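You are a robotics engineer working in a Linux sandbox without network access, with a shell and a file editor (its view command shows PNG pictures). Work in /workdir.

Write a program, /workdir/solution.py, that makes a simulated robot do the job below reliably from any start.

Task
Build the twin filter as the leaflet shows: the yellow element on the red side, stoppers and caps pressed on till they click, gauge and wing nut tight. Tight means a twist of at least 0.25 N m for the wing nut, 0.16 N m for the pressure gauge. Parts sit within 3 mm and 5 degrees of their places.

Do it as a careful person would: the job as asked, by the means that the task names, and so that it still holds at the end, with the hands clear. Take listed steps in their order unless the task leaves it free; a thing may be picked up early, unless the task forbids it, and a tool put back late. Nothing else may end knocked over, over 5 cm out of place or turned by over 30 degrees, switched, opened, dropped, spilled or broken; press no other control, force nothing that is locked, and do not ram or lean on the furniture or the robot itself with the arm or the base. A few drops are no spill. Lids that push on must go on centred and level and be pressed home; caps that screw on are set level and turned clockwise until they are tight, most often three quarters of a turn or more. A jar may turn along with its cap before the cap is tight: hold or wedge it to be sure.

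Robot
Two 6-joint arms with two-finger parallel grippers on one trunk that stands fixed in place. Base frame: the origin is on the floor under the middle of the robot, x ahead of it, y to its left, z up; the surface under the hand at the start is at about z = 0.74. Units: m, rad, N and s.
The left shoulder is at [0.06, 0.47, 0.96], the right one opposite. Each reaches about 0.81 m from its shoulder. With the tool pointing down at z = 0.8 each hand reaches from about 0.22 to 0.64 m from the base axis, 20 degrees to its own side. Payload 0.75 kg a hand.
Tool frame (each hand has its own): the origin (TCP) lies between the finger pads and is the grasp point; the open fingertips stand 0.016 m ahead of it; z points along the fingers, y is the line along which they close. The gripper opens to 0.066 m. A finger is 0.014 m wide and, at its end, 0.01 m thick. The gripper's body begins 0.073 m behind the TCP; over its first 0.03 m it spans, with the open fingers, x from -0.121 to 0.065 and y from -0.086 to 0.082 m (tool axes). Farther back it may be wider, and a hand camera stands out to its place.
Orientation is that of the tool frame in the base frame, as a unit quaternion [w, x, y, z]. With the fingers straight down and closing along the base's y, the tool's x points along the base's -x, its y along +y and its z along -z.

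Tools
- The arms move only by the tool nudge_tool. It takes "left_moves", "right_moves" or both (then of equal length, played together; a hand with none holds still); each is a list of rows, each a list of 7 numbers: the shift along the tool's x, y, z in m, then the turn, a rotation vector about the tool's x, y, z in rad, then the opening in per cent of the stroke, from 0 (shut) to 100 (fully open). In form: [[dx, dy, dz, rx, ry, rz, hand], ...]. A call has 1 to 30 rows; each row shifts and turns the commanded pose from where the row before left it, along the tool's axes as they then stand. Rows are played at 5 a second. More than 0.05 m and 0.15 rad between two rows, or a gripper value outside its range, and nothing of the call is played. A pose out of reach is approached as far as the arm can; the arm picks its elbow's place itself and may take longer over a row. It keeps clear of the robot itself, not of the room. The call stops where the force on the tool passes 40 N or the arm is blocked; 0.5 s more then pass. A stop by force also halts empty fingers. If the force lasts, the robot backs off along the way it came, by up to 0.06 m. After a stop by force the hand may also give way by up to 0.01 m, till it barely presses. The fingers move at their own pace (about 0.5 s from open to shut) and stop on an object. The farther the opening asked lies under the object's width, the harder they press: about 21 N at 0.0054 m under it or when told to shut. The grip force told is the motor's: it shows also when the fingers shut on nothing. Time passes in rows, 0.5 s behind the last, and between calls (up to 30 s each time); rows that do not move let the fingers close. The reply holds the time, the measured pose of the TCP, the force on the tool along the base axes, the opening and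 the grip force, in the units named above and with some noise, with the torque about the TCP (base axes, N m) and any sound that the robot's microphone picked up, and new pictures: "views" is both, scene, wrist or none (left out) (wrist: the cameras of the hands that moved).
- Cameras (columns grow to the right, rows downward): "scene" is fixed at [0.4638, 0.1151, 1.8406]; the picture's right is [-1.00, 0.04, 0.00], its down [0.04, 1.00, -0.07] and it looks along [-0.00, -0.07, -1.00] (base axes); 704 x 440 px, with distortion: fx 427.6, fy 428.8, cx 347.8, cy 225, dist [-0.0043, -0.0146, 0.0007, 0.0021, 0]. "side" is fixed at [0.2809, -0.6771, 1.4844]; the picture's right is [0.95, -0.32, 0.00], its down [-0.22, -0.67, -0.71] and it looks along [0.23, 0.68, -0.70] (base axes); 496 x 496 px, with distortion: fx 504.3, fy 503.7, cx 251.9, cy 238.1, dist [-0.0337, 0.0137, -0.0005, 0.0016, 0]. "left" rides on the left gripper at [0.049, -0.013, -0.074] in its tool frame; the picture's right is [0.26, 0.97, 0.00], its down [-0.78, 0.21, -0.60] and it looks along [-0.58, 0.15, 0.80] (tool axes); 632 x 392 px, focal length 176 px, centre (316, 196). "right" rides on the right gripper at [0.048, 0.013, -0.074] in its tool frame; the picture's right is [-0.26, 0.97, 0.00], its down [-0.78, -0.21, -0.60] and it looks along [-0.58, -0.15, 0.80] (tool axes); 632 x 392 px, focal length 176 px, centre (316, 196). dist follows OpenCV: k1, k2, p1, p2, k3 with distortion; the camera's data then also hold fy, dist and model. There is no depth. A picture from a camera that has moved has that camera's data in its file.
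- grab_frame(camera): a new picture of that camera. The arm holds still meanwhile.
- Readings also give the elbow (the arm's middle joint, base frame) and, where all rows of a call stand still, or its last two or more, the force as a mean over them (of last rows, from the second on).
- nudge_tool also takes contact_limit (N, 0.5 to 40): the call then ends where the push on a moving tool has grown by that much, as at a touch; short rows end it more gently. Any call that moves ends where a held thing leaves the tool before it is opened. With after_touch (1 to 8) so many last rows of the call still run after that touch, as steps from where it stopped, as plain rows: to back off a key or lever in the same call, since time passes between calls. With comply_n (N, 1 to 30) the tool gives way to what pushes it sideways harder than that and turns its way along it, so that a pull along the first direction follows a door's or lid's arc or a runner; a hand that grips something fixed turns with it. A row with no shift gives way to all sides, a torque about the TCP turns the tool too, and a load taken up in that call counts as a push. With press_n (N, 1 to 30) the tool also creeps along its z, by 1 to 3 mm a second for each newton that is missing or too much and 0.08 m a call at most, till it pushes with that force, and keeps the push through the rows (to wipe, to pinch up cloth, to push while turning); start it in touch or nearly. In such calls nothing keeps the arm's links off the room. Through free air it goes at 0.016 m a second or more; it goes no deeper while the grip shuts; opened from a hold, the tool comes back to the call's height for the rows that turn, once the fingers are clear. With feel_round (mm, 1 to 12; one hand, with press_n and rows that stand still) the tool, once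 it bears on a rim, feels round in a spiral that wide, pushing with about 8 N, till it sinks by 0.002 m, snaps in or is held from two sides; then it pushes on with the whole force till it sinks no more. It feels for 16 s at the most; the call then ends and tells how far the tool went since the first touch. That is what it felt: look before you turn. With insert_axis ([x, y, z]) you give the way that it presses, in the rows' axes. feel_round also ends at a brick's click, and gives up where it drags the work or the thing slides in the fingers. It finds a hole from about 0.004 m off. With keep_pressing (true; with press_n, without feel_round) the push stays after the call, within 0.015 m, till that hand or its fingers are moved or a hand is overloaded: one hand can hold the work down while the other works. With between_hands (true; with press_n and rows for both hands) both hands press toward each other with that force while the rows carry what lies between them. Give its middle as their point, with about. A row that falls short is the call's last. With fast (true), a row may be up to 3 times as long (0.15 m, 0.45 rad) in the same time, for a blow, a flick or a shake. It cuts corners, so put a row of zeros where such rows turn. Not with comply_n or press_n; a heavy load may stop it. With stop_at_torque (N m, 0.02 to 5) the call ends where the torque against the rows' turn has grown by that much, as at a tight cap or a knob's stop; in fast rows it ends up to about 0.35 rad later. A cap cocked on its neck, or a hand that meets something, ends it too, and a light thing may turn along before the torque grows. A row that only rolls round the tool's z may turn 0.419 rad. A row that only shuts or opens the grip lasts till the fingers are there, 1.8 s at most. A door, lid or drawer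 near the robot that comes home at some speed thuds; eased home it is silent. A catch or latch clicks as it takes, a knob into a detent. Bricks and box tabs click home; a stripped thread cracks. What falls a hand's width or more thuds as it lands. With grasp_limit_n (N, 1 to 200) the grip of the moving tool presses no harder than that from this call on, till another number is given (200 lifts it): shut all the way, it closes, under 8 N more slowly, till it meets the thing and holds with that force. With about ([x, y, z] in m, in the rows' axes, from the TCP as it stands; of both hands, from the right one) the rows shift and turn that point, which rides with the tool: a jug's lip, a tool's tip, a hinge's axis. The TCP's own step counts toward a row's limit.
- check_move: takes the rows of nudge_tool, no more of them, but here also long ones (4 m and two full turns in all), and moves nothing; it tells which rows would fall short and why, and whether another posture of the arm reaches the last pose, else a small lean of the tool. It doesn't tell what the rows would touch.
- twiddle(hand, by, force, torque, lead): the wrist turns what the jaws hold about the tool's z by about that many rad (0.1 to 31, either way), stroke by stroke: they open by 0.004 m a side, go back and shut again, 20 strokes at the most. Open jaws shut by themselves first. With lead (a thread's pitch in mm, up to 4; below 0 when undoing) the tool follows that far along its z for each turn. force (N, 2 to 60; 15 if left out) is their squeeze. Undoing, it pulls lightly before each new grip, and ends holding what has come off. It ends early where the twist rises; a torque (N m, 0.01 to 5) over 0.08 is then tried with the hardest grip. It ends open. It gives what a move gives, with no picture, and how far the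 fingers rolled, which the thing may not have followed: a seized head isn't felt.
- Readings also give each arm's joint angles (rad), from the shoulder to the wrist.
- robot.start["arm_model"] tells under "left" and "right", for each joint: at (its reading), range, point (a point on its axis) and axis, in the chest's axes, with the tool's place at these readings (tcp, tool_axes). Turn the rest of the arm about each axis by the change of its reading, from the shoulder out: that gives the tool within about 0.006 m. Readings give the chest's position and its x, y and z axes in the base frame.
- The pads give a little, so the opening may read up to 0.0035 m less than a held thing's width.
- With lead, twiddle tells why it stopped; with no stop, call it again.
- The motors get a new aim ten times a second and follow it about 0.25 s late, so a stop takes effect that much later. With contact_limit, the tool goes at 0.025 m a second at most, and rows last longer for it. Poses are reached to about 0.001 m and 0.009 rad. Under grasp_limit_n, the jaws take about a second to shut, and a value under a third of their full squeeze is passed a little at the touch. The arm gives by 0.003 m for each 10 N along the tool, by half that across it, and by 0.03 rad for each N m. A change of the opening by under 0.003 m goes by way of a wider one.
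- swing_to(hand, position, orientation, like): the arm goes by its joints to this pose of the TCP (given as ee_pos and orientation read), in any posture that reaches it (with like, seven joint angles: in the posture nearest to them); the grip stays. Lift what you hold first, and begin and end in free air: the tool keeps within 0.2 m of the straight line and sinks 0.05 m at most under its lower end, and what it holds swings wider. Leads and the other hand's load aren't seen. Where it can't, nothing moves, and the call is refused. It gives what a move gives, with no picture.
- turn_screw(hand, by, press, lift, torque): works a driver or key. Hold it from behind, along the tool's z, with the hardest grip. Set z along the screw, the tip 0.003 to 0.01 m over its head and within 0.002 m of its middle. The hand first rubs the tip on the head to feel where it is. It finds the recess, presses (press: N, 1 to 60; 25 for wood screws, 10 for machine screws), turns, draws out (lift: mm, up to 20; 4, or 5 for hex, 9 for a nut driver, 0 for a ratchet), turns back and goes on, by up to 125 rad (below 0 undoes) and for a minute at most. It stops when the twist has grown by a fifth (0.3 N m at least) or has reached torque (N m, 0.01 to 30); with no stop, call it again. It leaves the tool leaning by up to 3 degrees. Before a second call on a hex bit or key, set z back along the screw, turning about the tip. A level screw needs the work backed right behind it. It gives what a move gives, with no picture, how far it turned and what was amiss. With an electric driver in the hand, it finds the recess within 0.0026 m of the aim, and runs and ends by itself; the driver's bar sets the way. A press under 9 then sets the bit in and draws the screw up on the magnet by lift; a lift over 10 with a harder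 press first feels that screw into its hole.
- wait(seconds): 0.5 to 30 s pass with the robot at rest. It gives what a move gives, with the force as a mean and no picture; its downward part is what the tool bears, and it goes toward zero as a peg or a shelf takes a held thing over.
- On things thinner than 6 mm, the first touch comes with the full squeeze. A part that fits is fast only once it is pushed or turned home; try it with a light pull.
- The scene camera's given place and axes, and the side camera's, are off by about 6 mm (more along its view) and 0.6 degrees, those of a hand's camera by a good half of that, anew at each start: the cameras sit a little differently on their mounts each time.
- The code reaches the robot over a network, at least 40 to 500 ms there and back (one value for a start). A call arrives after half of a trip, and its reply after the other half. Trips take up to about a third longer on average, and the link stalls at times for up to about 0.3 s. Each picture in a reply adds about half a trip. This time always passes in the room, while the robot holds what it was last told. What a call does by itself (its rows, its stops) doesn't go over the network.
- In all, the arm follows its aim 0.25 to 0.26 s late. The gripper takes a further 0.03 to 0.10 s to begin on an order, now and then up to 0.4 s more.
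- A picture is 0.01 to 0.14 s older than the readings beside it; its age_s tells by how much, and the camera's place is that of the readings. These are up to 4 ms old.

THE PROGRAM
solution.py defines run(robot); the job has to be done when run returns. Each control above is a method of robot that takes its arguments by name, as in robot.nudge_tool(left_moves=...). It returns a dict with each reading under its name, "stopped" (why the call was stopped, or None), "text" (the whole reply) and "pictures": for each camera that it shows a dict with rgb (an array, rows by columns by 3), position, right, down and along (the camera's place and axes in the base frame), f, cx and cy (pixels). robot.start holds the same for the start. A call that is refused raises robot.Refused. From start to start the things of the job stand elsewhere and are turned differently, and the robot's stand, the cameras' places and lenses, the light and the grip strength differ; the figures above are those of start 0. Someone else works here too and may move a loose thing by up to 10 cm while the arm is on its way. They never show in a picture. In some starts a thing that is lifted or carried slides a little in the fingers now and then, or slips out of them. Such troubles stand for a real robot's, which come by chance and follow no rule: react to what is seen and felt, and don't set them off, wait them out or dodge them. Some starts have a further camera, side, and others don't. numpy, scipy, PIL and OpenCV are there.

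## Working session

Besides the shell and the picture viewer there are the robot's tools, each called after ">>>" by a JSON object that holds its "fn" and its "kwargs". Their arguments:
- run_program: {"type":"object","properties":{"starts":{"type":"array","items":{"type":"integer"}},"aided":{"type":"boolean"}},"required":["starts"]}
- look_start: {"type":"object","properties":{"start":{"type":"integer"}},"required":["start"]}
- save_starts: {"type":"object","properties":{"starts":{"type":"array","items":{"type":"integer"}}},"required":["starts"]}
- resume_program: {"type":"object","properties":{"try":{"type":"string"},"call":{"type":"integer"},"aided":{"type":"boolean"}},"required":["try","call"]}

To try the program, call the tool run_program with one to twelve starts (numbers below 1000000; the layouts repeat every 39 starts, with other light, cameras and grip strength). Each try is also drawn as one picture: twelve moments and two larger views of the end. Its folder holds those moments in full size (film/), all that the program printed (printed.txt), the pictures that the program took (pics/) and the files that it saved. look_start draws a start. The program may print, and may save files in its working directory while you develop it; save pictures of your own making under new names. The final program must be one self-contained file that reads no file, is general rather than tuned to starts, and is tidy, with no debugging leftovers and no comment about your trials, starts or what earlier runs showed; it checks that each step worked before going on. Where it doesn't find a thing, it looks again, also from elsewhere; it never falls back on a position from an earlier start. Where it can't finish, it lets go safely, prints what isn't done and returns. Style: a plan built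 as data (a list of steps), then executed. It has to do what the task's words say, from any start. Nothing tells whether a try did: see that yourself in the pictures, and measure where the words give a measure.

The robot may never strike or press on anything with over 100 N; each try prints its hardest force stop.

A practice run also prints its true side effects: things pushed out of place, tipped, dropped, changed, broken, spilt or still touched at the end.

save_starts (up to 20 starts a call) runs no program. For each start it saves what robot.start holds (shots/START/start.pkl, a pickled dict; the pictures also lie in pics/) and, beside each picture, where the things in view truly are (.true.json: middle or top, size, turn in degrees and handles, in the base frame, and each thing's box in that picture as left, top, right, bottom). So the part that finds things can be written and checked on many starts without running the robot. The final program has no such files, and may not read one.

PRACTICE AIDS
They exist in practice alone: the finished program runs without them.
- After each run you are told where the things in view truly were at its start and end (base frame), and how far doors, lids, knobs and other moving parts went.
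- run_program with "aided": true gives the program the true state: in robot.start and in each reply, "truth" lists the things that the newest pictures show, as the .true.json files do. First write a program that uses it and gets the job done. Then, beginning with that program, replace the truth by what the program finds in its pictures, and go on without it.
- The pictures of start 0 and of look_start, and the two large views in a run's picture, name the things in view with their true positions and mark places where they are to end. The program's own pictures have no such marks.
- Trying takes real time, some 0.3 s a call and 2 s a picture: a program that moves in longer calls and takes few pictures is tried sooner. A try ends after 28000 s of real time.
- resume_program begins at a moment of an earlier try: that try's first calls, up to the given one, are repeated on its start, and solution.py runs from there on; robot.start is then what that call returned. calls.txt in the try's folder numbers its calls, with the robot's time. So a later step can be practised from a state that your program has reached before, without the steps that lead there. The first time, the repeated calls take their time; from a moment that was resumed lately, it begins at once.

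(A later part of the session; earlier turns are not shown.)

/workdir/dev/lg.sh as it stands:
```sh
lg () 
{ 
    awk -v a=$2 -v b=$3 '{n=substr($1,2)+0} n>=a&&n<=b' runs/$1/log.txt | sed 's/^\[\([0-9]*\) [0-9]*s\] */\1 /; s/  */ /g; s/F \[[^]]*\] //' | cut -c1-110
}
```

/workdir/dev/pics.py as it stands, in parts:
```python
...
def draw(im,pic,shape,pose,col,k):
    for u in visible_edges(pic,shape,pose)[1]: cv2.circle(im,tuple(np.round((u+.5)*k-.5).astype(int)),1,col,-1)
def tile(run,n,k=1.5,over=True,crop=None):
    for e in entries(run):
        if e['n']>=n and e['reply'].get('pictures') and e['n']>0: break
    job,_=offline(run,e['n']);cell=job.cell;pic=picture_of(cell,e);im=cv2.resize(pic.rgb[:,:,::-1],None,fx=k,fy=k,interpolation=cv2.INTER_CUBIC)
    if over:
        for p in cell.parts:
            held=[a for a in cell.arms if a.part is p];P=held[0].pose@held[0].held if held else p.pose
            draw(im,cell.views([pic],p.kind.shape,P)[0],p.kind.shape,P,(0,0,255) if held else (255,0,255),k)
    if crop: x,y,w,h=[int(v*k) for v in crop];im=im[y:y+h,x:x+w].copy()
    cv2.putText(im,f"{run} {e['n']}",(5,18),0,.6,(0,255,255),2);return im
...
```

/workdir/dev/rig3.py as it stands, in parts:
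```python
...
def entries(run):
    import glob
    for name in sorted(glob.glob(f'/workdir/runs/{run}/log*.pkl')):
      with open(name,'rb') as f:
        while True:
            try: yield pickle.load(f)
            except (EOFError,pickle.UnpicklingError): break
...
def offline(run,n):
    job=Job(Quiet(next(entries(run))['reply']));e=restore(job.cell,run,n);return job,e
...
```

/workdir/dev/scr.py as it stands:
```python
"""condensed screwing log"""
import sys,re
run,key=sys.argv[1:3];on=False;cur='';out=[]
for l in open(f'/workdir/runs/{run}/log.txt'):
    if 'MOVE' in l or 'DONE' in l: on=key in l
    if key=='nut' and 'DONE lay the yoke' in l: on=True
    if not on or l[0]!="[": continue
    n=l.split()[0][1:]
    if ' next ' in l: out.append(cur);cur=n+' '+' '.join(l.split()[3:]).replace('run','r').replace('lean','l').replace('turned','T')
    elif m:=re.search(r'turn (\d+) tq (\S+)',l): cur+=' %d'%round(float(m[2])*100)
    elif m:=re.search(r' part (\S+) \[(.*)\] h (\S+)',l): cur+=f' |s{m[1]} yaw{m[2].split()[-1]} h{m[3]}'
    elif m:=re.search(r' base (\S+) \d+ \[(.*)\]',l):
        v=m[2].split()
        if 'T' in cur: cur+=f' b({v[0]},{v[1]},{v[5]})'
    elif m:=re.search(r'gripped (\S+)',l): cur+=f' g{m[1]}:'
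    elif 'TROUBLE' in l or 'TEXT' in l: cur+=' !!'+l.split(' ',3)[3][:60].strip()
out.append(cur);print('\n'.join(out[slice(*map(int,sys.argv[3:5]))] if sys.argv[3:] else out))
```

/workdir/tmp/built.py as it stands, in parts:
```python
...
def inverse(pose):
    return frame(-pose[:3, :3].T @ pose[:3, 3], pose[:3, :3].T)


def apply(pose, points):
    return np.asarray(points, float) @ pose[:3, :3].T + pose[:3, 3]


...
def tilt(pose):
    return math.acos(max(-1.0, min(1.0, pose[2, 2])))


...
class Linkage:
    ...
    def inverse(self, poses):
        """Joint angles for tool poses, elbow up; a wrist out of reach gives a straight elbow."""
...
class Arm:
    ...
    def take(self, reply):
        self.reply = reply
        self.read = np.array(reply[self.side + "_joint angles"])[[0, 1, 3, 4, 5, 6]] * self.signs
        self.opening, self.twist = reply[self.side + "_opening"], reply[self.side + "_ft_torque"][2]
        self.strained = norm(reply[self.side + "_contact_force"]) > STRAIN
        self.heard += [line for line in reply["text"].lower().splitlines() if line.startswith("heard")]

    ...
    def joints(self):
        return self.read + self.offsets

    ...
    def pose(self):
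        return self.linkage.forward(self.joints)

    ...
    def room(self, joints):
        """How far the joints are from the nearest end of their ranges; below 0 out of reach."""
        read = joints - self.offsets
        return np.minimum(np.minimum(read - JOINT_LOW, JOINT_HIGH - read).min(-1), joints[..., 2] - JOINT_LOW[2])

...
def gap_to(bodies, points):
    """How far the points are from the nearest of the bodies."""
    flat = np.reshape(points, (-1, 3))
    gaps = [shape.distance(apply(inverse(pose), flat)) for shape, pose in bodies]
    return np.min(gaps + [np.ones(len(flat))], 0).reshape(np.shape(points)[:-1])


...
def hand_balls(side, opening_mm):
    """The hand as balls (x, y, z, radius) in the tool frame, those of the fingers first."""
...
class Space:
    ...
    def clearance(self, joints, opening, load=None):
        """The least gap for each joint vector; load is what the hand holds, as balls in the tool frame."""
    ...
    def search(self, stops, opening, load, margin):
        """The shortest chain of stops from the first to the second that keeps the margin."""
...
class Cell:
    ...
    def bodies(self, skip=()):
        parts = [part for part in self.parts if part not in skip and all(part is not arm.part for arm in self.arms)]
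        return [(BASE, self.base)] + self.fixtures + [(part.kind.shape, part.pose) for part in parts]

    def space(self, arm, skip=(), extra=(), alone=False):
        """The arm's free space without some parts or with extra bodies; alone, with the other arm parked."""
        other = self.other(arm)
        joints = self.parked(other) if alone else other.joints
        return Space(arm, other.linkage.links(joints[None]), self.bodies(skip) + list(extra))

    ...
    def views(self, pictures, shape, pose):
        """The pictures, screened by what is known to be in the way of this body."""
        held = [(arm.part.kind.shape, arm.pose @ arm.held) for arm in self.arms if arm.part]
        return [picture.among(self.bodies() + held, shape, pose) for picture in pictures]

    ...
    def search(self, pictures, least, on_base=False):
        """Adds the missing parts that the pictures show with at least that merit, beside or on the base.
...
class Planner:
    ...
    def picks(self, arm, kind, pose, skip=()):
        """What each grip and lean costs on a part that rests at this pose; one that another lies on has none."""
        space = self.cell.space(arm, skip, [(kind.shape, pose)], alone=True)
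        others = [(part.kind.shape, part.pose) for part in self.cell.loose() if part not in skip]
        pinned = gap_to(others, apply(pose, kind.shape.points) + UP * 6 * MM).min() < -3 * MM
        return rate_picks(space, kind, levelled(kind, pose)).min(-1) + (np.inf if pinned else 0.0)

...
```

View /workdir/tmp/c.png

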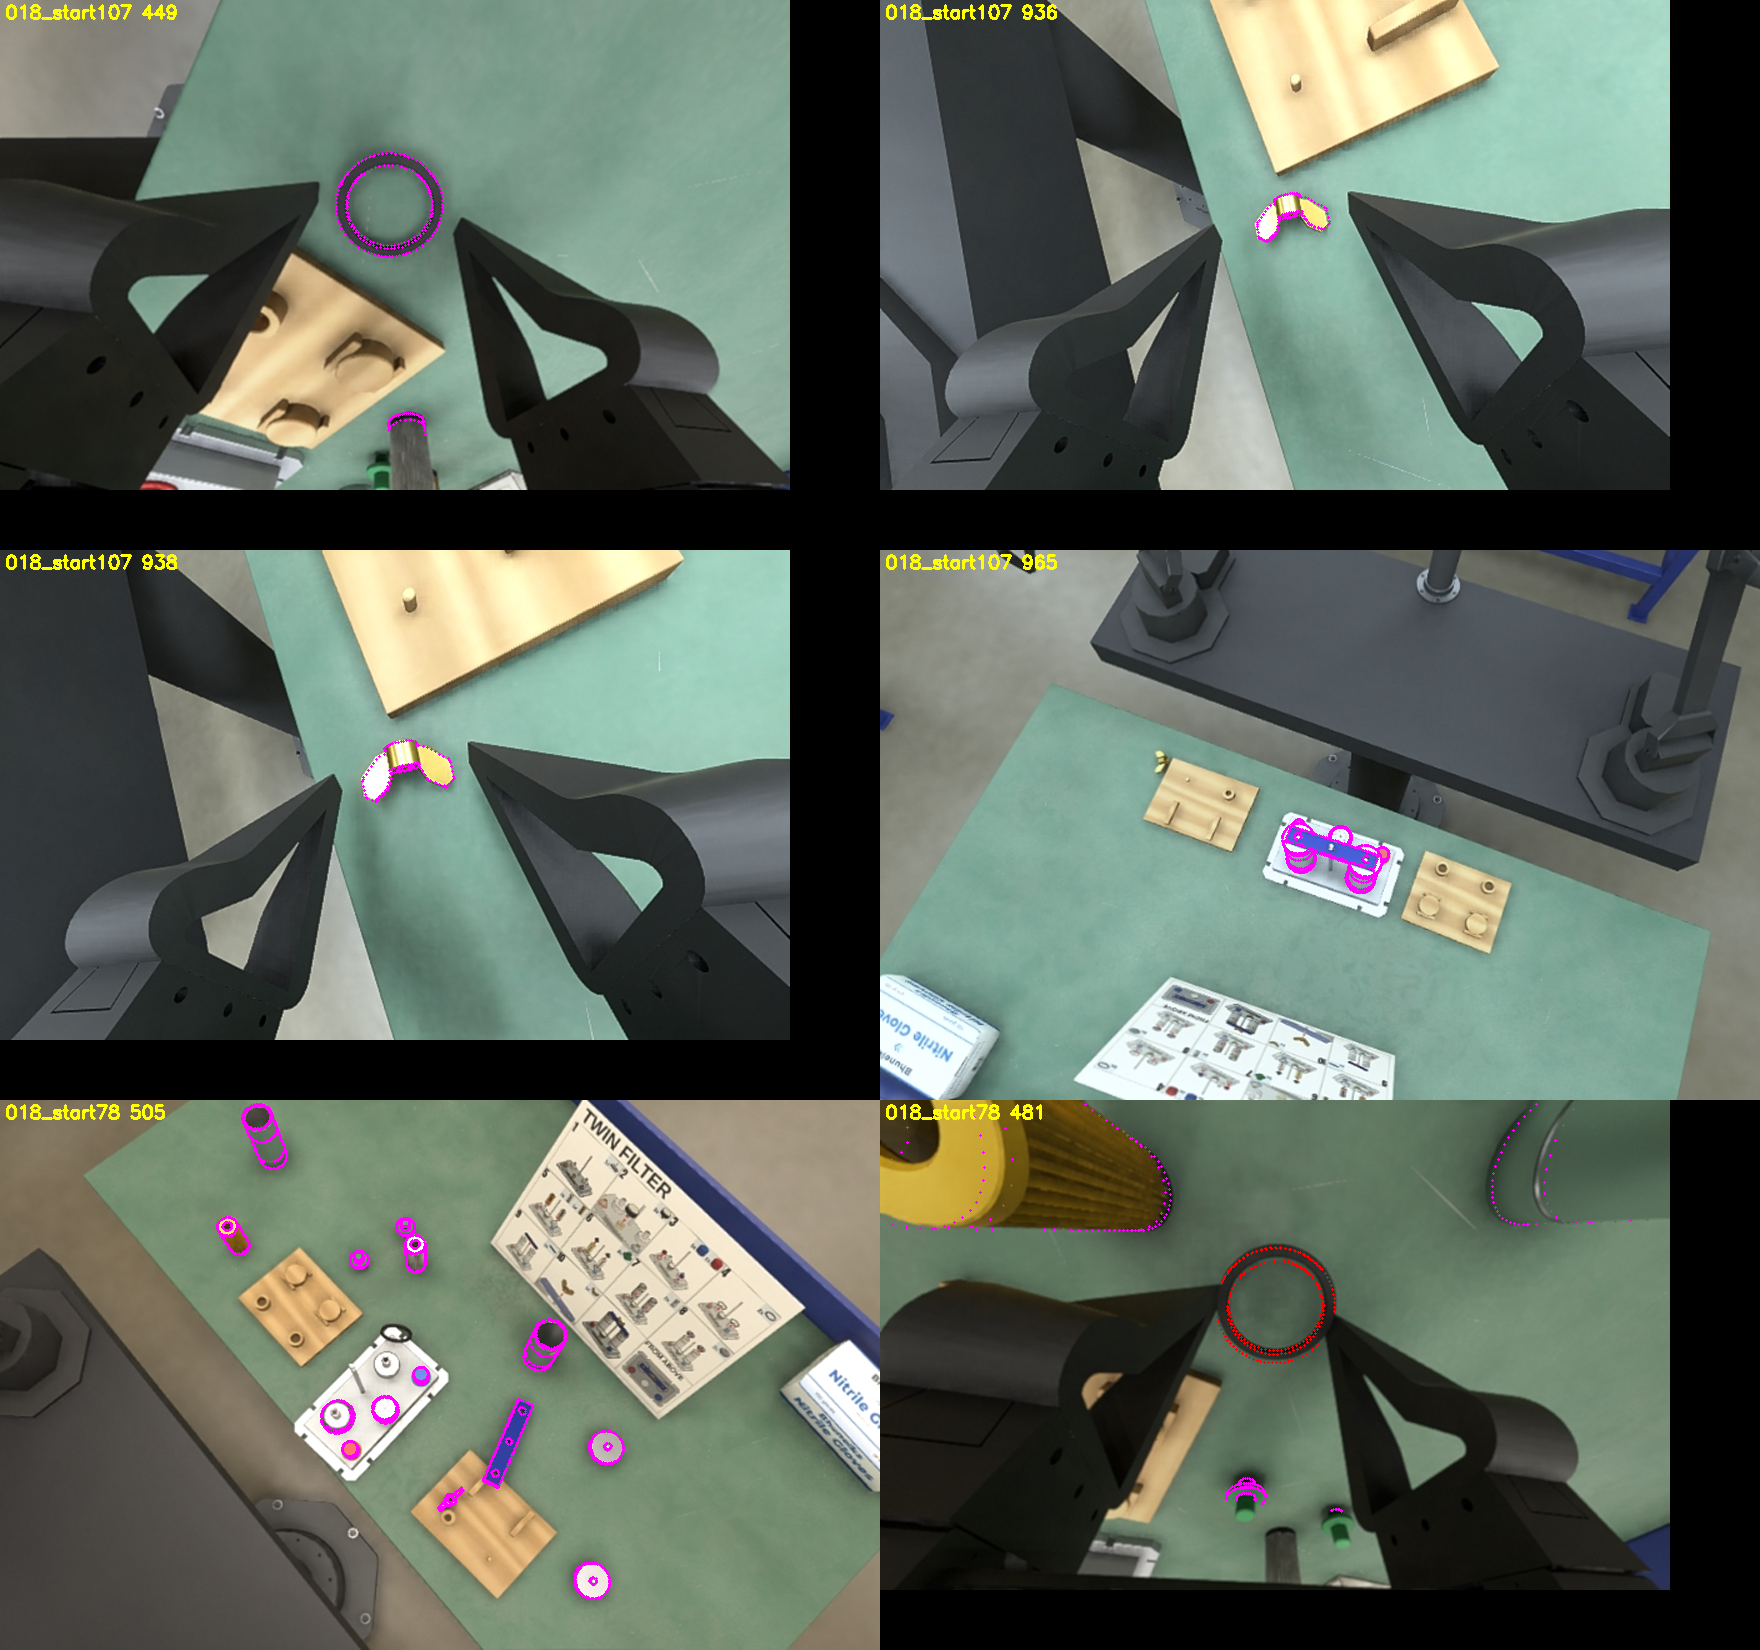

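```bash
cd /workdir/dev; cat > ../tmp/a1.py <<'E'
import sys; sys.path[:0]=['/workdir/dev']
from rig3 import *
for e in entries('018_start107'):
    if 938<=e['n']<=946 or 452<=e['n']<=456:
        s='right' if e['n']>900 else 'left'
        r=e['reply'];print(e['n'],np.round(np.array(r[s+'_ee_pos'])*1e3,1),r[s+'_contact_force'],r[s+'_ft_torque'],r[s+'_opening'])
    if e['n']>946: break
job,e=offline('018_start107',941);c=job.cell;a=c.arms[1]
nut=[p for p in c.parts if p.kind is NUT][0]
print('tool tilt',180-tilt(a.pose)/DEG,'pad',apply(a.pose,PAD)*1e3,'nut',nut.middle*1e3,tilt(nut.pose)/DEG)
print('tips',apply(a.pose,PAD+TIP_CORNERS)*1e3)
b=hand_balls('right',61);w=apply(a.pose,b[:,:3]);h=(w[:,2]-b[:,3]-TABLE)*1e3;i=np.argsort(h)[:6];print(h[i],b[i]*1e3)
print('wing',apply(nut.pose,np.array([(23.6,0,14.2),(23.8,0,23.8)])*MM)*1e3)
print('wing in tool',apply(inverse(a.pose)@nut.pose,np.array([(23.6,0,14.2),(23.8,0,23.8)])*MM)*1e3)
job,e=offline('018_start107',966);c=job.cell
nut=[p for p in c.parts if p.kind is NUT][0];print(nut.pose.round(3).tolist())
for a in c.arms: print(job.planner.picks(a,NUT,nut.pose,[nut]).min())
E
python ../tmp/a1.py
```

```text
452 [348.  385.7 757.7] [-9.8, 5.0, 12.6] [-0.12, 0.01, 0.03] 0.0657
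453 [348.1 385.7 757.7] [-9.5, 4.1, 18.0] [-0.13, 0.29, 0.07] 0.0657
454 [348.2 385.8 757.6] [-11.4, 3.4, 22.3] [-0.17, 0.35, 0.1] 0.0657
455 [350.4 384.9 757.1] [-2.3, 2.4, 3.9] [-0.22, -0.16, -0.09] 0.0539
456 [347.8 385.5 758.2] [-3.9, 2.5, -1.7] [-0.1, -0.22, -0.07] 0.0658
938 [ 308.3 -419.3  777.8] [-0.4, -2.2, 3.1] [0.15, 0.11, 0.08] 0.0607
939 [ 307.3 -419.6  773.7] [1.3, 0.0, 2.9] [0.04, 0.03, 0.07] 0.0607
940 [ 305.1 -417.7  758.1] [-9.0, -3.4, 19.3] [-0.36, -0.47, -0.19] 0.0599
941 [ 305.3 -418.   757.8] [-12.4, -4.9, 26.3] [-0.35, -0.67, -0.25] 0.0593
942 [ 305.  -418.   757.9] [-2.8, -2.1, 3.9] [-0.19, -0.13, 0.02] 0.0601
943 [ 306.5 -417.5  758.5] [-1.6, -0.3, 0.5] [-0.06, -0.09, -0.06] 0.0462
944 [ 306.6 -417.5  758.5] [-1.5, 0.4, 1.4] [-0.04, -0.07, -0.08] 0.0462
945 [ 307.7 -418.7  771.9] [-0.8, -0.4, 3.4] [0.15, 0.06, 0.08] 0.0002
946 [ 307.7 -418.7  771.5] [-1.3, -0.4, 3.4] [0.19, 0.04, 0.09] 0.0002
tool tilt 41.81411115226001 pad [ 309.8 -410.8  754. ] nut [ 311.5 -403.6  750.4] 91.21769187411054
tips [[ 309.3 -410.4  747.3]
 [ 310.8 -403.8  753.3]]
[5.4 7.  7.3 8.7 9.5 9.6] [[ 1.5 32.5 13.8  2.2]
 [ 4.  32.5 13.8  2.2]
 [ 0.  33.6  9.   2.8]
 [ 6.5 32.5 13.8  2.2]
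 [-1.  34.9  4.   3.5]
 [ 3.6 33.6  9.   2.8]]
wing [[ 334.6 -407.9  748. ]
 [ 333.2 -417.4  747.8]]
wing in tool [[ 6.  24.5 18. ]
 [-1.3 24.6 11.8]]
[[0.901, 0.173, 0.398, 0.324], [0.433, -0.296, -0.852, -0.38], [-0.03, 0.939, -0.342, 0.753], [0.0, 0.0, 0.0, 1.0]]
inf
inf
```

```bash
cd /workdir/dev; python - <<'E'
s=open('pics.py').read()
s=s.replace("    if crop: x,y","        for shape,P in cell.fixtures[1:]+[(BASE,cell.base)]: draw(im,cell.views([pic],shape,P)[0],shape,P,(255,0,0),k)\n    if crop: x,y")
open('pics.py','w').write(s)
E
python pics.py 018_start107 938 449 018_start45 100 018_start78 481; cat > ../tmp/a2.py <<'E'
import sys; sys.path[:0]=['/workdir/dev']
from rig3 import *
job,e=offline('018_start107',941);c=job.cell;a=c.arms[1]
B=c.fixtures[2];print(B[1].round(3));print(apply(B[1],[(x*MM,y*MM,0) for x in(-95,95) for y in(-70,70)]).round(3).tolist())
for y in(-30,30,-33,33): print(apply(a.pose,np.array([0,y,16])*MM).round(4).tolist())
E
python ../tmp/a2.py
```

```text
ok
[[ 0.   1.   0.   0.4]
 [-1.   0.   0.  -0.3]
 [ 0.   0.   1.   0.7]
 [ 0.   0.   0.   1. ]]
[[0.303, -0.188, 0.74], [0.443, -0.182, 0.74], [0.311, -0.378, 0.74], [0.451, -0.372, 0.74]]
[0.2798, -0.4054, 0.7499]
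[0.339, -0.4144, 0.7451]
[0.2769, -0.4049, 0.7501]
[0.3419, -0.4149, 0.7449]
```

View /workdir/tmp/c.png

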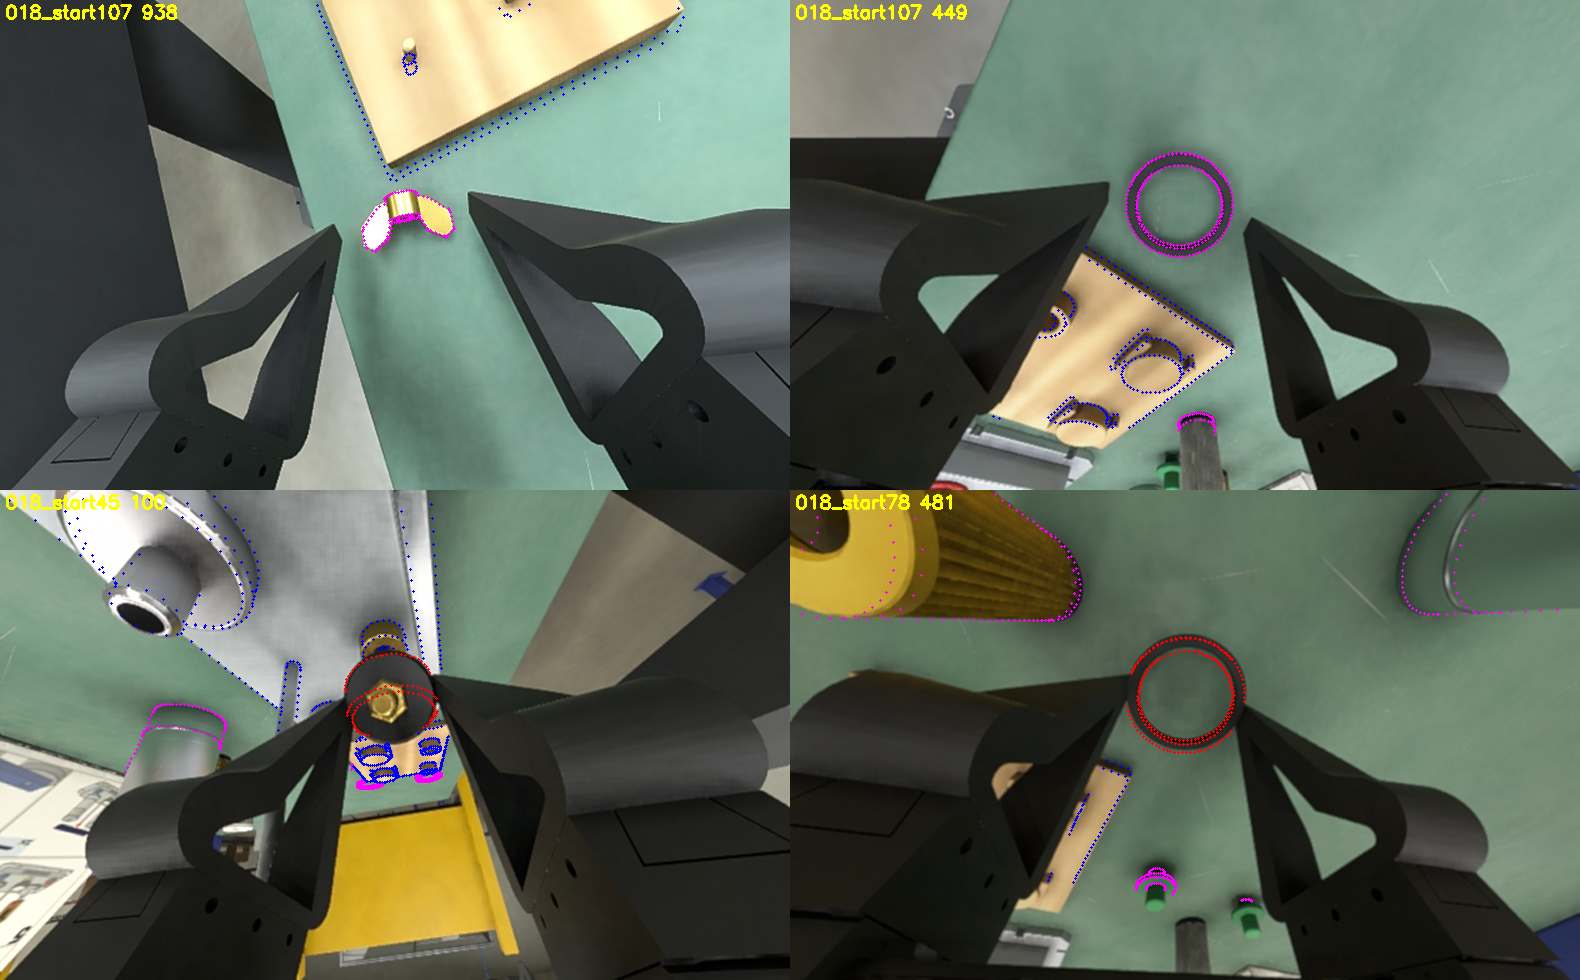

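```bash
cd /workdir; cat src/g_calibration.py | grep -v '^\s*$'; cat > tmp/slips.py <<'E'
import glob,re,sys
for f in sorted(glob.glob('runs/%s_*/log.txt'%sys.argv[1])):
    kind=None;on=False;last=''
    for l in open(f):
        if m:=re.search(r'MOVE .*\| (?:left|right) (.*) cost',l): kind=m[1];on=False
        elif 'TROUBLE' in l and re.search('left the tool|slipped out|not where it was|seems to have',l) and l[0]=='[': print(f[5:-8],l.split()[0],kind,'|',l.split('TROUBLE')[1].strip().replace('arm was stopped: stopped in','').replace('; the commanded pose is now the measured one','').replace('the held thing ','')[:52],'| after',last);on=True
        elif on and ' found ' in l: print('        ',' '.join(l.split()[2:])[:90])
        elif l[0]=='[' and 'TEXT' not in l and len(l.split())>2: last=l.split()[2]
E
python tmp/slips.py '01[3-8]' | cut -c1-130
```

```text
from f_space import *  #dev
# ---------------------------------------------------------------- calibration
class Calibration:
    """Finds how each arm and its camera truly sit, from pictures of the base in many postures.
    The unknowns are, for each arm, six joint offsets, the twist of the camera's mount and that of
    the arm's root; then the base's x, y and yaw.
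    """
    def __init__(self, arms, base):
        self.arms, self.first = list(arms), base
        self.mounts = [arm.mount for arm in self.arms]
        each = np.r_[[2 * DEG] * 6, np.sqrt(np.r_[np.diag(spread(3.3, 0.3)), np.diag(spread((4, 4, 0.6), 0.35))])]
        self.firmness = np.diag(np.r_[each, each, 15 * MM, 15 * MM, 1.5 * DEG] ** -2.0)
        self.values, self.cov, self.views = np.zeros(39), np.linalg.inv(self.firmness), []
    @property
    def base(self):
        x, y, yaw = self.values[36:]
        return nudged(self.first, np.array([x, y, 0, 0, 0, yaw]))
    def rates(self, arm, joints):
        """How the seen base moves from the true one with the unknowns, and the scatter of a view."""
        tool, base = arm.linkage.forward(joints), self.base[:3, 3]
        from_tool, rows, at = lever(base - tool[:3, 3]), np.zeros((6, 39)), 18 * self.arms.index(arm)
        rows[:, at:at + 18] = np.hstack([from_tool @ arm.linkage.jacobian(joints),
                                         lever(base - apply(tool, arm.mount[:3, 3])) @ np.kron(np.eye(2), tool[:3, :3]),
                                         lever(base - arm.linkage.shoulder)])
        rows[[0, 1, 5], [36, 37, 38]] = -1
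        return rows, from_tool @ spread(0.45, 0.1) @ from_tool.T
    def doubt(self, arm):
        """The covariance of the base's pose as this arm's camera should see it now."""
        rows, scatter = self.rates(arm, arm.joints)
        return rows @ self.cov @ rows.T + scatter
    def gain(self, arm, joints):
        """How much a view from these joints would teach."""
        rows, scatter = self.rates(arm, joints)
        distance = norm(apply(arm.linkage.forward(joints), arm.mount[:3, 3]) - self.base[:3, 3])
        scatter = scatter + spread(2 * distance, 0.4 * distance)
        return np.linalg.slogdet(scatter + rows @ self.cov @ rows.T)[1] - np.linalg.slogdet(scatter)[1]
    def add(self, arm, fit):
        self.views.append((arm, arm.read, inverse(arm.pose @ arm.mount) @ fit.pose, fit.cov / 2))
        for turn in range(5):
            firmness, pull = self.firmness.copy(), -self.firmness @ self.values
            for seer, read, seen, cov in self.views:
                rows, scatter = self.rates(seer, read + seer.offsets)
                miss = offset(seer.linkage.forward(read + seer.offsets) @ seer.mount @ seen, self.base)
                weight = np.linalg.inv(cov + scatter)
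                weight = weight / max(1.0, miss @ weight @ miss / 15) if turn > 1 else weight
                firmness += rows.T @ weight @ rows
                pull += rows.T @ weight @ miss
            self.cov = np.linalg.inv(firmness)
            self.values += self.cov @ pull
            for each, mount, (offsets, camera, root) in zip(self.arms, self.mounts, self.values[:36].reshape(2, 3, 6)):
                each.offsets, each.mount = offsets.copy(), nudged(mount, camera)
                each.linkage = Linkage(nudged(each.nominal.root, root))
013_start12 [780 polished tube | the left  row 7 (left hand): left the tool | after gripped
         found polished tube 0.88 [293. 49. 798.] tilt 0 true-est [ 0. 1. -0.] tilt 0
013_start12 [812 polished tube | the left  row 7 (left hand): left the tool | after gripped
         found polished tube 0.87 [295. 50. 796.] tilt 1 true-est [0. 1. 1.] tilt 0
013_start16 [305 blue port cap | the blue port cap is not where it was | after sight
         found blue port cap 1.31 [ 489. -496. 749.] tilt 0 true-est [-0. 1. -0.] tilt 0
013_start24 [236 red port cap | the blue yoke seems to have moved | after weak
         found blue yoke 1.19 [ 487. -282. 753.] tilt 1 true-est [-2. -3. 0.] tilt 90
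013_start24 [553 seal ring | the right  row 9 (right hand): left the tool | after hover
         found seal ring 1.12 [ 236. -133. 780.] tilt 14 true-est [ 1. -0. 1.] tilt 17
013_start24 [810 polished tube | the right  row 7 (right hand): left the tool | after gripped
         found polished tube 0.81 [ 599. -101. 796.] tilt 0 true-est [ 2. -4. 1.] tilt 0
013_start27 [576 white filter element | the white filter element is not where it was | after sight
         found white filter element 1.12 [234. 165. 777.] tilt 0 true-est [1. 1. 0.] tilt 0
013_start27 [985 blue yoke | the left  row 1 (left hand): left the tool | after gripped
         found blue yoke 1.22 [572. 516. 745.] tilt 1 true-est [ 3. -2. 1.] tilt 0
013_start29 [483 seal ring | the base is not where it was | after base
013_start29 [726 polished tube | the left  row 11 (left hand): left the tool | after held
         found polished tube 0.80 [461. 28. 786.] tilt 68 true-est [-0. 2. -0.] tilt 67
013_start35 [667 green stopper | the green stopper is not where it was | after sight
         found green stopper 1.13 [580. 232. 754.] tilt 1 true-est [-0. 1. -1.] tilt 0
013_start35 [790 polished tube | the base is not where it was | after base
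013_start37 [62 pressure gauge | the blue yoke seems to have moved | after weak
013_start37 [334 tube lid | the tube lid is not where it was | after sight
         found tube lid 1.10 [ 587. -354. 754.] tilt 1 true-est [1. 1. 2.] tilt 0
014_start1 [61 seal ring | the seal ring is not where it was | after sight
         found seal ring 1.07 [599. 378. 743.] tilt 2 true-est [ 3. -2. -1.] tilt 0
015_start18 [165 seal ring | the base is not where it was | after base
015_start6 [391 seal ring | the left  row 8 (left hand): left the tool | after hover
016_start55 [1105 wing nut | the right  row 3 (right hand): left the tool | after turn
016_start63 [334 blue port cap | the tube lid seems to have moved | after weak
         found tube lid 1.13 [ 452. -506. 755.] tilt 1
016_start68 [489 seal ring | the seal ring is not where it was | after sight
         found seal ring 1.18 [427. 420. 742.] tilt 1
016_start68 [870 tube lid | the right  row 7 (right hand): left the tool | after gripped
         found tube lid 1.08 [ 526. -164. 754.] tilt 1
016_start76 [717 polished tube | the right  row 12 (right hand): left the tool | after held
016_start76 [1265 wing nut | the base is not where it was | after base
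018_start107 [945 wing nut | the right  row 4 (right hand): left the tool | after gripped
         found wing nut 0.88 [ 329. -392. 747.] tilt 110
018_start42 [822 blue yoke | the right  row 9 (right hand): left the tool | after held
         found blue yoke 1.06 [ 531. -433. 749.] tilt 4
018_start45 [62 pressure gauge | the pressure gauge is not where it was | after sight
         found pressure gauge 1.01 [ 295. -474. 749.] tilt 53
018_start49 [723 blue yoke | the blue yoke is not where it was | after sight
         found blue yoke 1.24 [ 394. -360. 744.] tilt 1
018_start50 [469 seal ring | the seal ring is not where it was | after sight
         found seal ring 1.18 [449. 585. 740.] tilt 0
018_start50 [1301 wing nut | back the right  row 7 (right hand): left the tool | after TROUBLE
018_start53 [398 seal ring | the seal ring is not where it was | after sight
         found seal ring 1.18 [342. 419. 742.] tilt 1
018_start78 [483 seal ring | the left  row 1 (left hand): left the tool | after held
         found seal ring 0.70 [ 471. -126. 749.] tilt 1
         found seal ring 0.89 [534. 127. 759.] tilt 42
```

```bash
cd /workdir; source dev/lg.sh; for s in 78 40 42 43 49 50 52 53; do python - <<E
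import re,numpy as np
tot=np.zeros(3);out=[];cur=np.zeros(3)
for l in open('runs/018_start$s/log.txt'):
    if m:=re.search(r' base (0\.[4-9]\d) (?:\d+ )?\[(.*)\]',l):
        v=np.array(m[2].split(),float)[[0,1,5]];cur+=v
    if 'DONE' in l:
        if abs(cur).max()>3: out.append((' '.join(l.split()[3:8]),cur.round().tolist()))
        cur=np.zeros(3)
print($s,out)
E
done; lg 018_start50 386 470 | grep -v -E " base | held " | awk 'NR<12 || NR%3==0' | head -50
```

```text
78 [('screw in the pressure gauge', [-14.0, 25.0, -16.0]), ('put a lid on the', [-3.0, 4.0, -1.0])]
40 [('screw in the pressure gauge', [-6.0, 5.0, -2.0]), ('lay a seal ring on', [2.0, -4.0, 0.0]), ('screw on the wing nut', [-0.0, -4.0, -1.0])]
42 []
43 [('screw in the pressure gauge', [-1.0, -13.0, -4.0])]
49 [('screw in the pressure gauge', [-14.0, 8.0, -4.0])]
50 [('screw in the pressure gauge', [3.0, 7.0, -2.0]), ('screw on the wing nut', [-7.0, -5.0, -3.0])]
52 []
53 [('screw in the pressure gauge', [-5.0, -4.0, 1.0]), ('press the red cap on', [-3.0, -1.0, -1.0])]
386 MOVE lay a seal ring on the blue side | left seal ring cost 6.1 cpu 71
386 grasp 0 lean 10 az 22 cost 6.1
388 sight 0.76 234 sur 1 False [ 1.1 0.2 0.7 -0.4 -0.4 0. ]
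388 grasp 0 lean 10 az 22 cost 5.8
390 sight 0.76 233 sur 0 False [-0.2 0.1 -0.1 -0.1 -0.3 -0. ]
390 grasp 0 lean 10 az 22 cost 5.8
393 at grasp 0 [ 0.6 -0.4 0.3 -0.1 -0.2 0.2] 
395 gripped 52.0 force 33.4
400 hover [-0.9 2.8 55.2] tilt 0.8 op 52.0 
402 hover [-0.4 2.5 42.9] tilt 0.3 op 52.0 
404 hover [ 0.7 -0.3 45.7] tilt 0.0 op 52.0 
406 hover [-1.5 -0.4 40.2] tilt 0.4 op 52.0 
412 hover [-1.8 0.7 40.5] tilt 0.5 op 52.0 
415 to 33 [-0.5 -1.3 34.5] tilt 0.3 op 52.0 
418 to 24 [-0.5 -0.7 24.3] tilt 0.4 op 52.0 
422 hover [-1.1 0.4 16.1] tilt 0.8 op 52.0 
428 hover [-0.3 -1.5 18.6] tilt 0.3 op 52.0 
432 to 13 [ 2.4 2. 22.6] tilt 0.8 op 52.0 
435 hover [ 3.5 1.1 34.6] tilt 0.7 op 52.0 
441 hover [ 0.1 -0.1 19.7] tilt 0.1 op 52.0 
443 STUCK
449 hover [-0.4 0.2 18.8] tilt 0.2 op 52.0 
451 STUCK
459 to 5 [ 0.4 -0.5 5.1] tilt 0.1 op 52.0 
462 to -4 [-0.2 -2.1 3.4] tilt 0.5 op 51.8 
469 sight 0.01 235 sur 0 False [-1.9 -0.9 0. 0. -0. 0. ]
```

```bash
cd /workdir; source dev/lg.sh; python dev/scr.py 018_start50 nut | tail -9 | cut -c1-170; echo; python dev/scr.py 018_start42 nut | tail -7| cut -c1-170; echo; python dev/scr.py 018_start78 nut | tail -9| cut -c1-170; echo;  python dev/scr.py 018_start78 gauge | tail -5| cut -c1-170
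```

```text
1197 right 48 cost -2.3 l 10 |s0.71 yaw2. h2.5 g46.9: 3 11 6 6 9 10 9 8 13
1215 right 18 cost -2.4 l 10 |s0.71 yaw-0.2 h2.4 g16.8: 6 7 10 11 13 10 12 13 12 12
1235 right 48 cost -2.3 l 10 |s0.72 yaw3. h2.0 g46.8: 5 6 11 12 10 7 10 6 12
1254 right 18 cost -2.4 l 10 |s0.71 yaw-0.1 h1.7 g16.8: 5 8 4 8 7 6 11 12 10 0
1273 right 48 cost -2.3 l 10 |s0.73 yaw0.8 h1.3 g46.7: 8 13 7 14 9 13 6 14 -1
1292 right 18 cost -2.4 l 10 !!['right hand out of reach, approached as far as the arm can: |s0.74 yaw0.4 h-0.7 g35.9: !!the jaws did not close on the wing nut !!['stoppe
1322 right 18 cost -0.6 l 0 |s0.65 yaw-0.5 h0.9 g17.0: 7 6 5 3 3 19 2 4 9 9 1 10 11 9 65 87
1348 right 18 cost -13.7 l 0 |s0.71 yaw29.6 h0.6
1352 right 18 cost -14.5 l 0 |s0.68 yaw0. h0.9 g16.8: 6 1 33 42 41 70 104

1245 right 18 cost -2.1 l 30 |s0.76 yaw-0.1 h1.0 g16.9: -1 7 10 9 1 12 18 19 24 23
1265 right 48 cost -2.2 l 20 |s0.75 yaw21.6 h0.7
1268 right 48 cost -3.2 l 20 |s0.72 yaw0. h0.6 g46.9: 18 21 36 30 42 46
1284 right 18 cost -10.2 l 50 |s0.68 yaw0.7 h1.6 !!the right arm cannot reach that far
1290 left 18 cost -7.4 l 40 |s0.66 yaw-0.4 h0.3 g16.9: 4 36 51 66 61 71 81
1306 right 18 cost -9.6 l 20 |s0.75 yaw24.6 h0.5
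1313 right 18 cost -13.5 l 20 |s0.73 yaw0.3 h0.7 g17.2: 10 6 33 71 76

1147 left 48 cost -5.9 l 0 |s0.63 yaw0. h4.8 g47.0: 9 6 4 8 11 5
1163 left 48 cost -5.9 l 0 |s0.63 yaw0.3 h3.8 g47.1: 6 8 5 10 6 7
1179 left 48 cost -5.9 l 0 |s0.63 yaw-0.1 h2.9 g46.9: 6 8 10 4 0 4
1195 left 48 cost -5.9 l 0 |s0.62 yaw-0.2 h2.7 g46.8: 12 6 5 3 2 6
1212 left 48 cost -5.9 l 0 |s0.63 yaw-0.2 h1.9 g47.0: 8 6 4 6 0 5
1228 left 48 cost -5.9 l 0 |s0.64 yaw-0.2 h1.4 g46.8: 8 6 12 4 8 11 7 4 8 9 7 4 8 2 0 7 3 1
1257 left 48 cost -5.9 l 0 |s0.64 yaw0.2 h0.2 g46.6: 6 2 11 6 6 8 7 6 4 10 6 5 8 5 11 2 6 1
1285 left 48 cost -5.9 l 0 |s0.63 yaw-0.3 h0.1 g46.8: 10 5 4 8 5 7 7 10 8 11 17 24 18 34 37
1310 left 18 cost -15.4 l 0 |s0.58 yaw0.7 h-0.7 g16.6: 2 8 42 45 55 45 47 62 65

194 right 40 cost -12.0 l 30 |s0.81 yaw0. h1.2 g38.4: 11 12 9 7 3 5 10 11 11 15 59
216 right 40 cost -12.1 l 30 |s0.80 yaw-0. h0.9 g38.3: 10 15 9 13 0 4 11 9 13 15 78
236 right 40 cost -12.2 l 30 |s0.79 yaw-0. h0.5 g38.4: 12 6 7 7 5 8 10 13 12 13 87
256 right 40 cost -12.2 l 30 |s0.77 yaw0. h0.0 g38.3: 13 12 6 4 0 11 20 43 39 85 85
276 right 40 cost -11.9 l 30 |s0.78 yaw0. h-0.2 g38.2: 74 78
```

```bash
cd /workdir; ls runs/016_start76 runs/018_start78 | head -30; source dev/lg.sh; awk '{n=substr($1,2)+0} n>=212&&n<=238' runs/018_start78/log.txt | cut -c1-120 | sed 's/  */ /g'
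```

```text
runs/016_start76:
calls.txt
film.png
log.txt
printed.txt
solution.py
state.pkl

runs/018_start78:
calls.txt
film
film.png
log.pkl
log.txt
log00399.pkl
log00629.pkl
log00929.pkl
pics
printed.txt
solution.py
state.pkl
[212 475s] turn 90 tq 0.11 [-1.5 -2.2 0.2] tilt 1.0 F [ -7. -12. 9.] op 38.4 
[213 476s] turn 100 tq 0.15 [-2.6 -1.5 -0.2] tilt 1.5 F [ -8. -16. 6.] op 38.4 
[214 478s] turn 105 tq 0.59 [-1.8 -0. 0.4] tilt 1.3 F [ -7. -13. 6.] op 38.4 
[216 480s] next right 40 cost -12.1 lean 30
[219 488s] base 0.64 514 [-0.6 1.5 0.4 -0.1 -0. -1.5]
[219 488s] part 0.80 [-0.1 0.6 -0.4 -0.1 -0. -0. ] h 0.9
[221 491s] at grasp 0 [ 0.1 0.3 -0.1 -0.1 0.1 0.2] 
[223 493s] gripped 38.3 force 33.1
[224 495s] turn 10 tq 0.10 [-0.3 -0.2 0.3] tilt 0.5 F [14. 16. 0.] op 38.1 
[225 497s] turn 20 tq 0.15 [-0.3 -1.2 -0.2] tilt 0.6 F [13. 14. -0.] op 38.1 
[226 498s] turn 30 tq 0.09 [-0.8 -0.7 0.6] tilt 0.7 F [11. 13. -2.] op 38.1 
[227 500s] turn 40 tq 0.13 [-0.6 -1. -0.5] tilt 0.5 F [11. 12. 0.] op 38.1 
[228 501s] turn 50 tq 0.00 [-0.1 -1. 0.4] tilt 0.2 F [12. 14. 1.] op 38.1 
[229 503s] turn 60 tq 0.04 [-0.8 -1.2 0.1] tilt 0.5 F [-5. -9. 6.] op 38.1 
[230 504s] turn 70 tq 0.11 [-0.6 -1.4 0.2] tilt 0.7 F [ -7. -12. 6.] op 38.4 
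[231 506s] turn 80 tq 0.09 [-0.1 -1.3 0.6] tilt 0.3 F [ -5. -11. 6.] op 38.4 
[232 508s] turn 90 tq 0.13 [-0.3 -2.1 -0.3] tilt 0.7 F [ -4. -12. 6.] op 38.5 
[233 509s] turn 100 tq 0.15 [-0.2 -1.5 -0.5] tilt 0.5 F [ -4. -11. 5.] op 38.5 
[234 510s] turn 105 tq 0.78 [-2. 0.6 -0.7] tilt 0.9 F [ -8. -18. 4.] op 38.3 
[236 513s] next right 40 cost -12.2 lean 30
```

```bash
cd /workdir/dev; cat > ../tmp/a3.py <<'E'
import sys; sys.path[:0]=['/workdir/dev']
from rig3 import *
np.set_printoptions(precision=3)
run=sys.argv[1];a0,a1=map(int,sys.argv[2:4]);side=sys.argv[4]
job,e=offline(run,a0);c=job.cell;a=c.arms[SIDES.index(side)]
for e in entries(run):
    if e['n']>a1: break
    if e['n']>=a0 and side+'_opening' in e['reply']:
        a.take(e['reply']);sp=c.space(a,[a.part] if a.part else [])
        b=hand_balls(side,round(a.opening/MM));w=apply(a.pose,b[:,:3]);g=gap_to(c.bodies([a.part]),w)-b[:,3]
        print(e['n'],a.read,'room %.3f'%a.room(a.joints),'clear %.1f'%(sp.clearance(a.joints[None],a.opening)[0]*1e3),(b[g.argmin()]*1e3).round(),'%.1f'%(g.min()*1e3),e['reply'][side+'_ft_torque'])
print(e['reply'].keys()) if len(sys.argv)>5 else 0
E
python ../tmp/a3.py 018_start78 230 235 right; python - <<'E'
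import sys; sys.path[:0]=['/workdir/dev']
from rig3 import *
e=next(entries('018_start78'))
for j in e['reply']['arm_model']['right']['joints']: print(j['range'],j['at'])
E
```

```text
230 [ 0.986  0.829  1.201 -0.312  0.646  0.473] room 0.341 clear 16.1 [ 7. 21. 14.  2.] 16.1 [0.38, -0.1, 0.11]
231 [ 1.016  0.853  1.155 -0.435  0.723  0.744] room 0.317 clear 16.4 [ 7. 21. 14.  2.] 16.4 [0.2, 0.0, 0.09]
232 [ 1.038  0.892  1.079 -0.494  0.833  0.941] room 0.278 clear 12.7 [-11.  34. -41.  11.] 12.7 [0.04, -0.07, 0.13]
233 [ 1.061  0.946  0.974 -0.538  0.963  1.126] room 0.224 clear 7.6 [-11.  34. -41.  11.] 7.6 [0.03, 0.04, 0.15]
234 [ 1.072  0.983  0.899 -0.538  1.042  1.18 ] room 0.187 clear 4.3 [-11.  34. -41.  11.] 4.3 [0.95, -1.14, 0.78]
235 [ 1.073  0.983  0.894 -0.524  1.049  1.169] room 0.187 clear 3.9 [-11.  34. -41.  11.] 3.9 [0.1, -0.2, 0.16]Traceback (most recent call last):
  File "<stdin>", line 4, in <module>
KeyError: 'joints'
```

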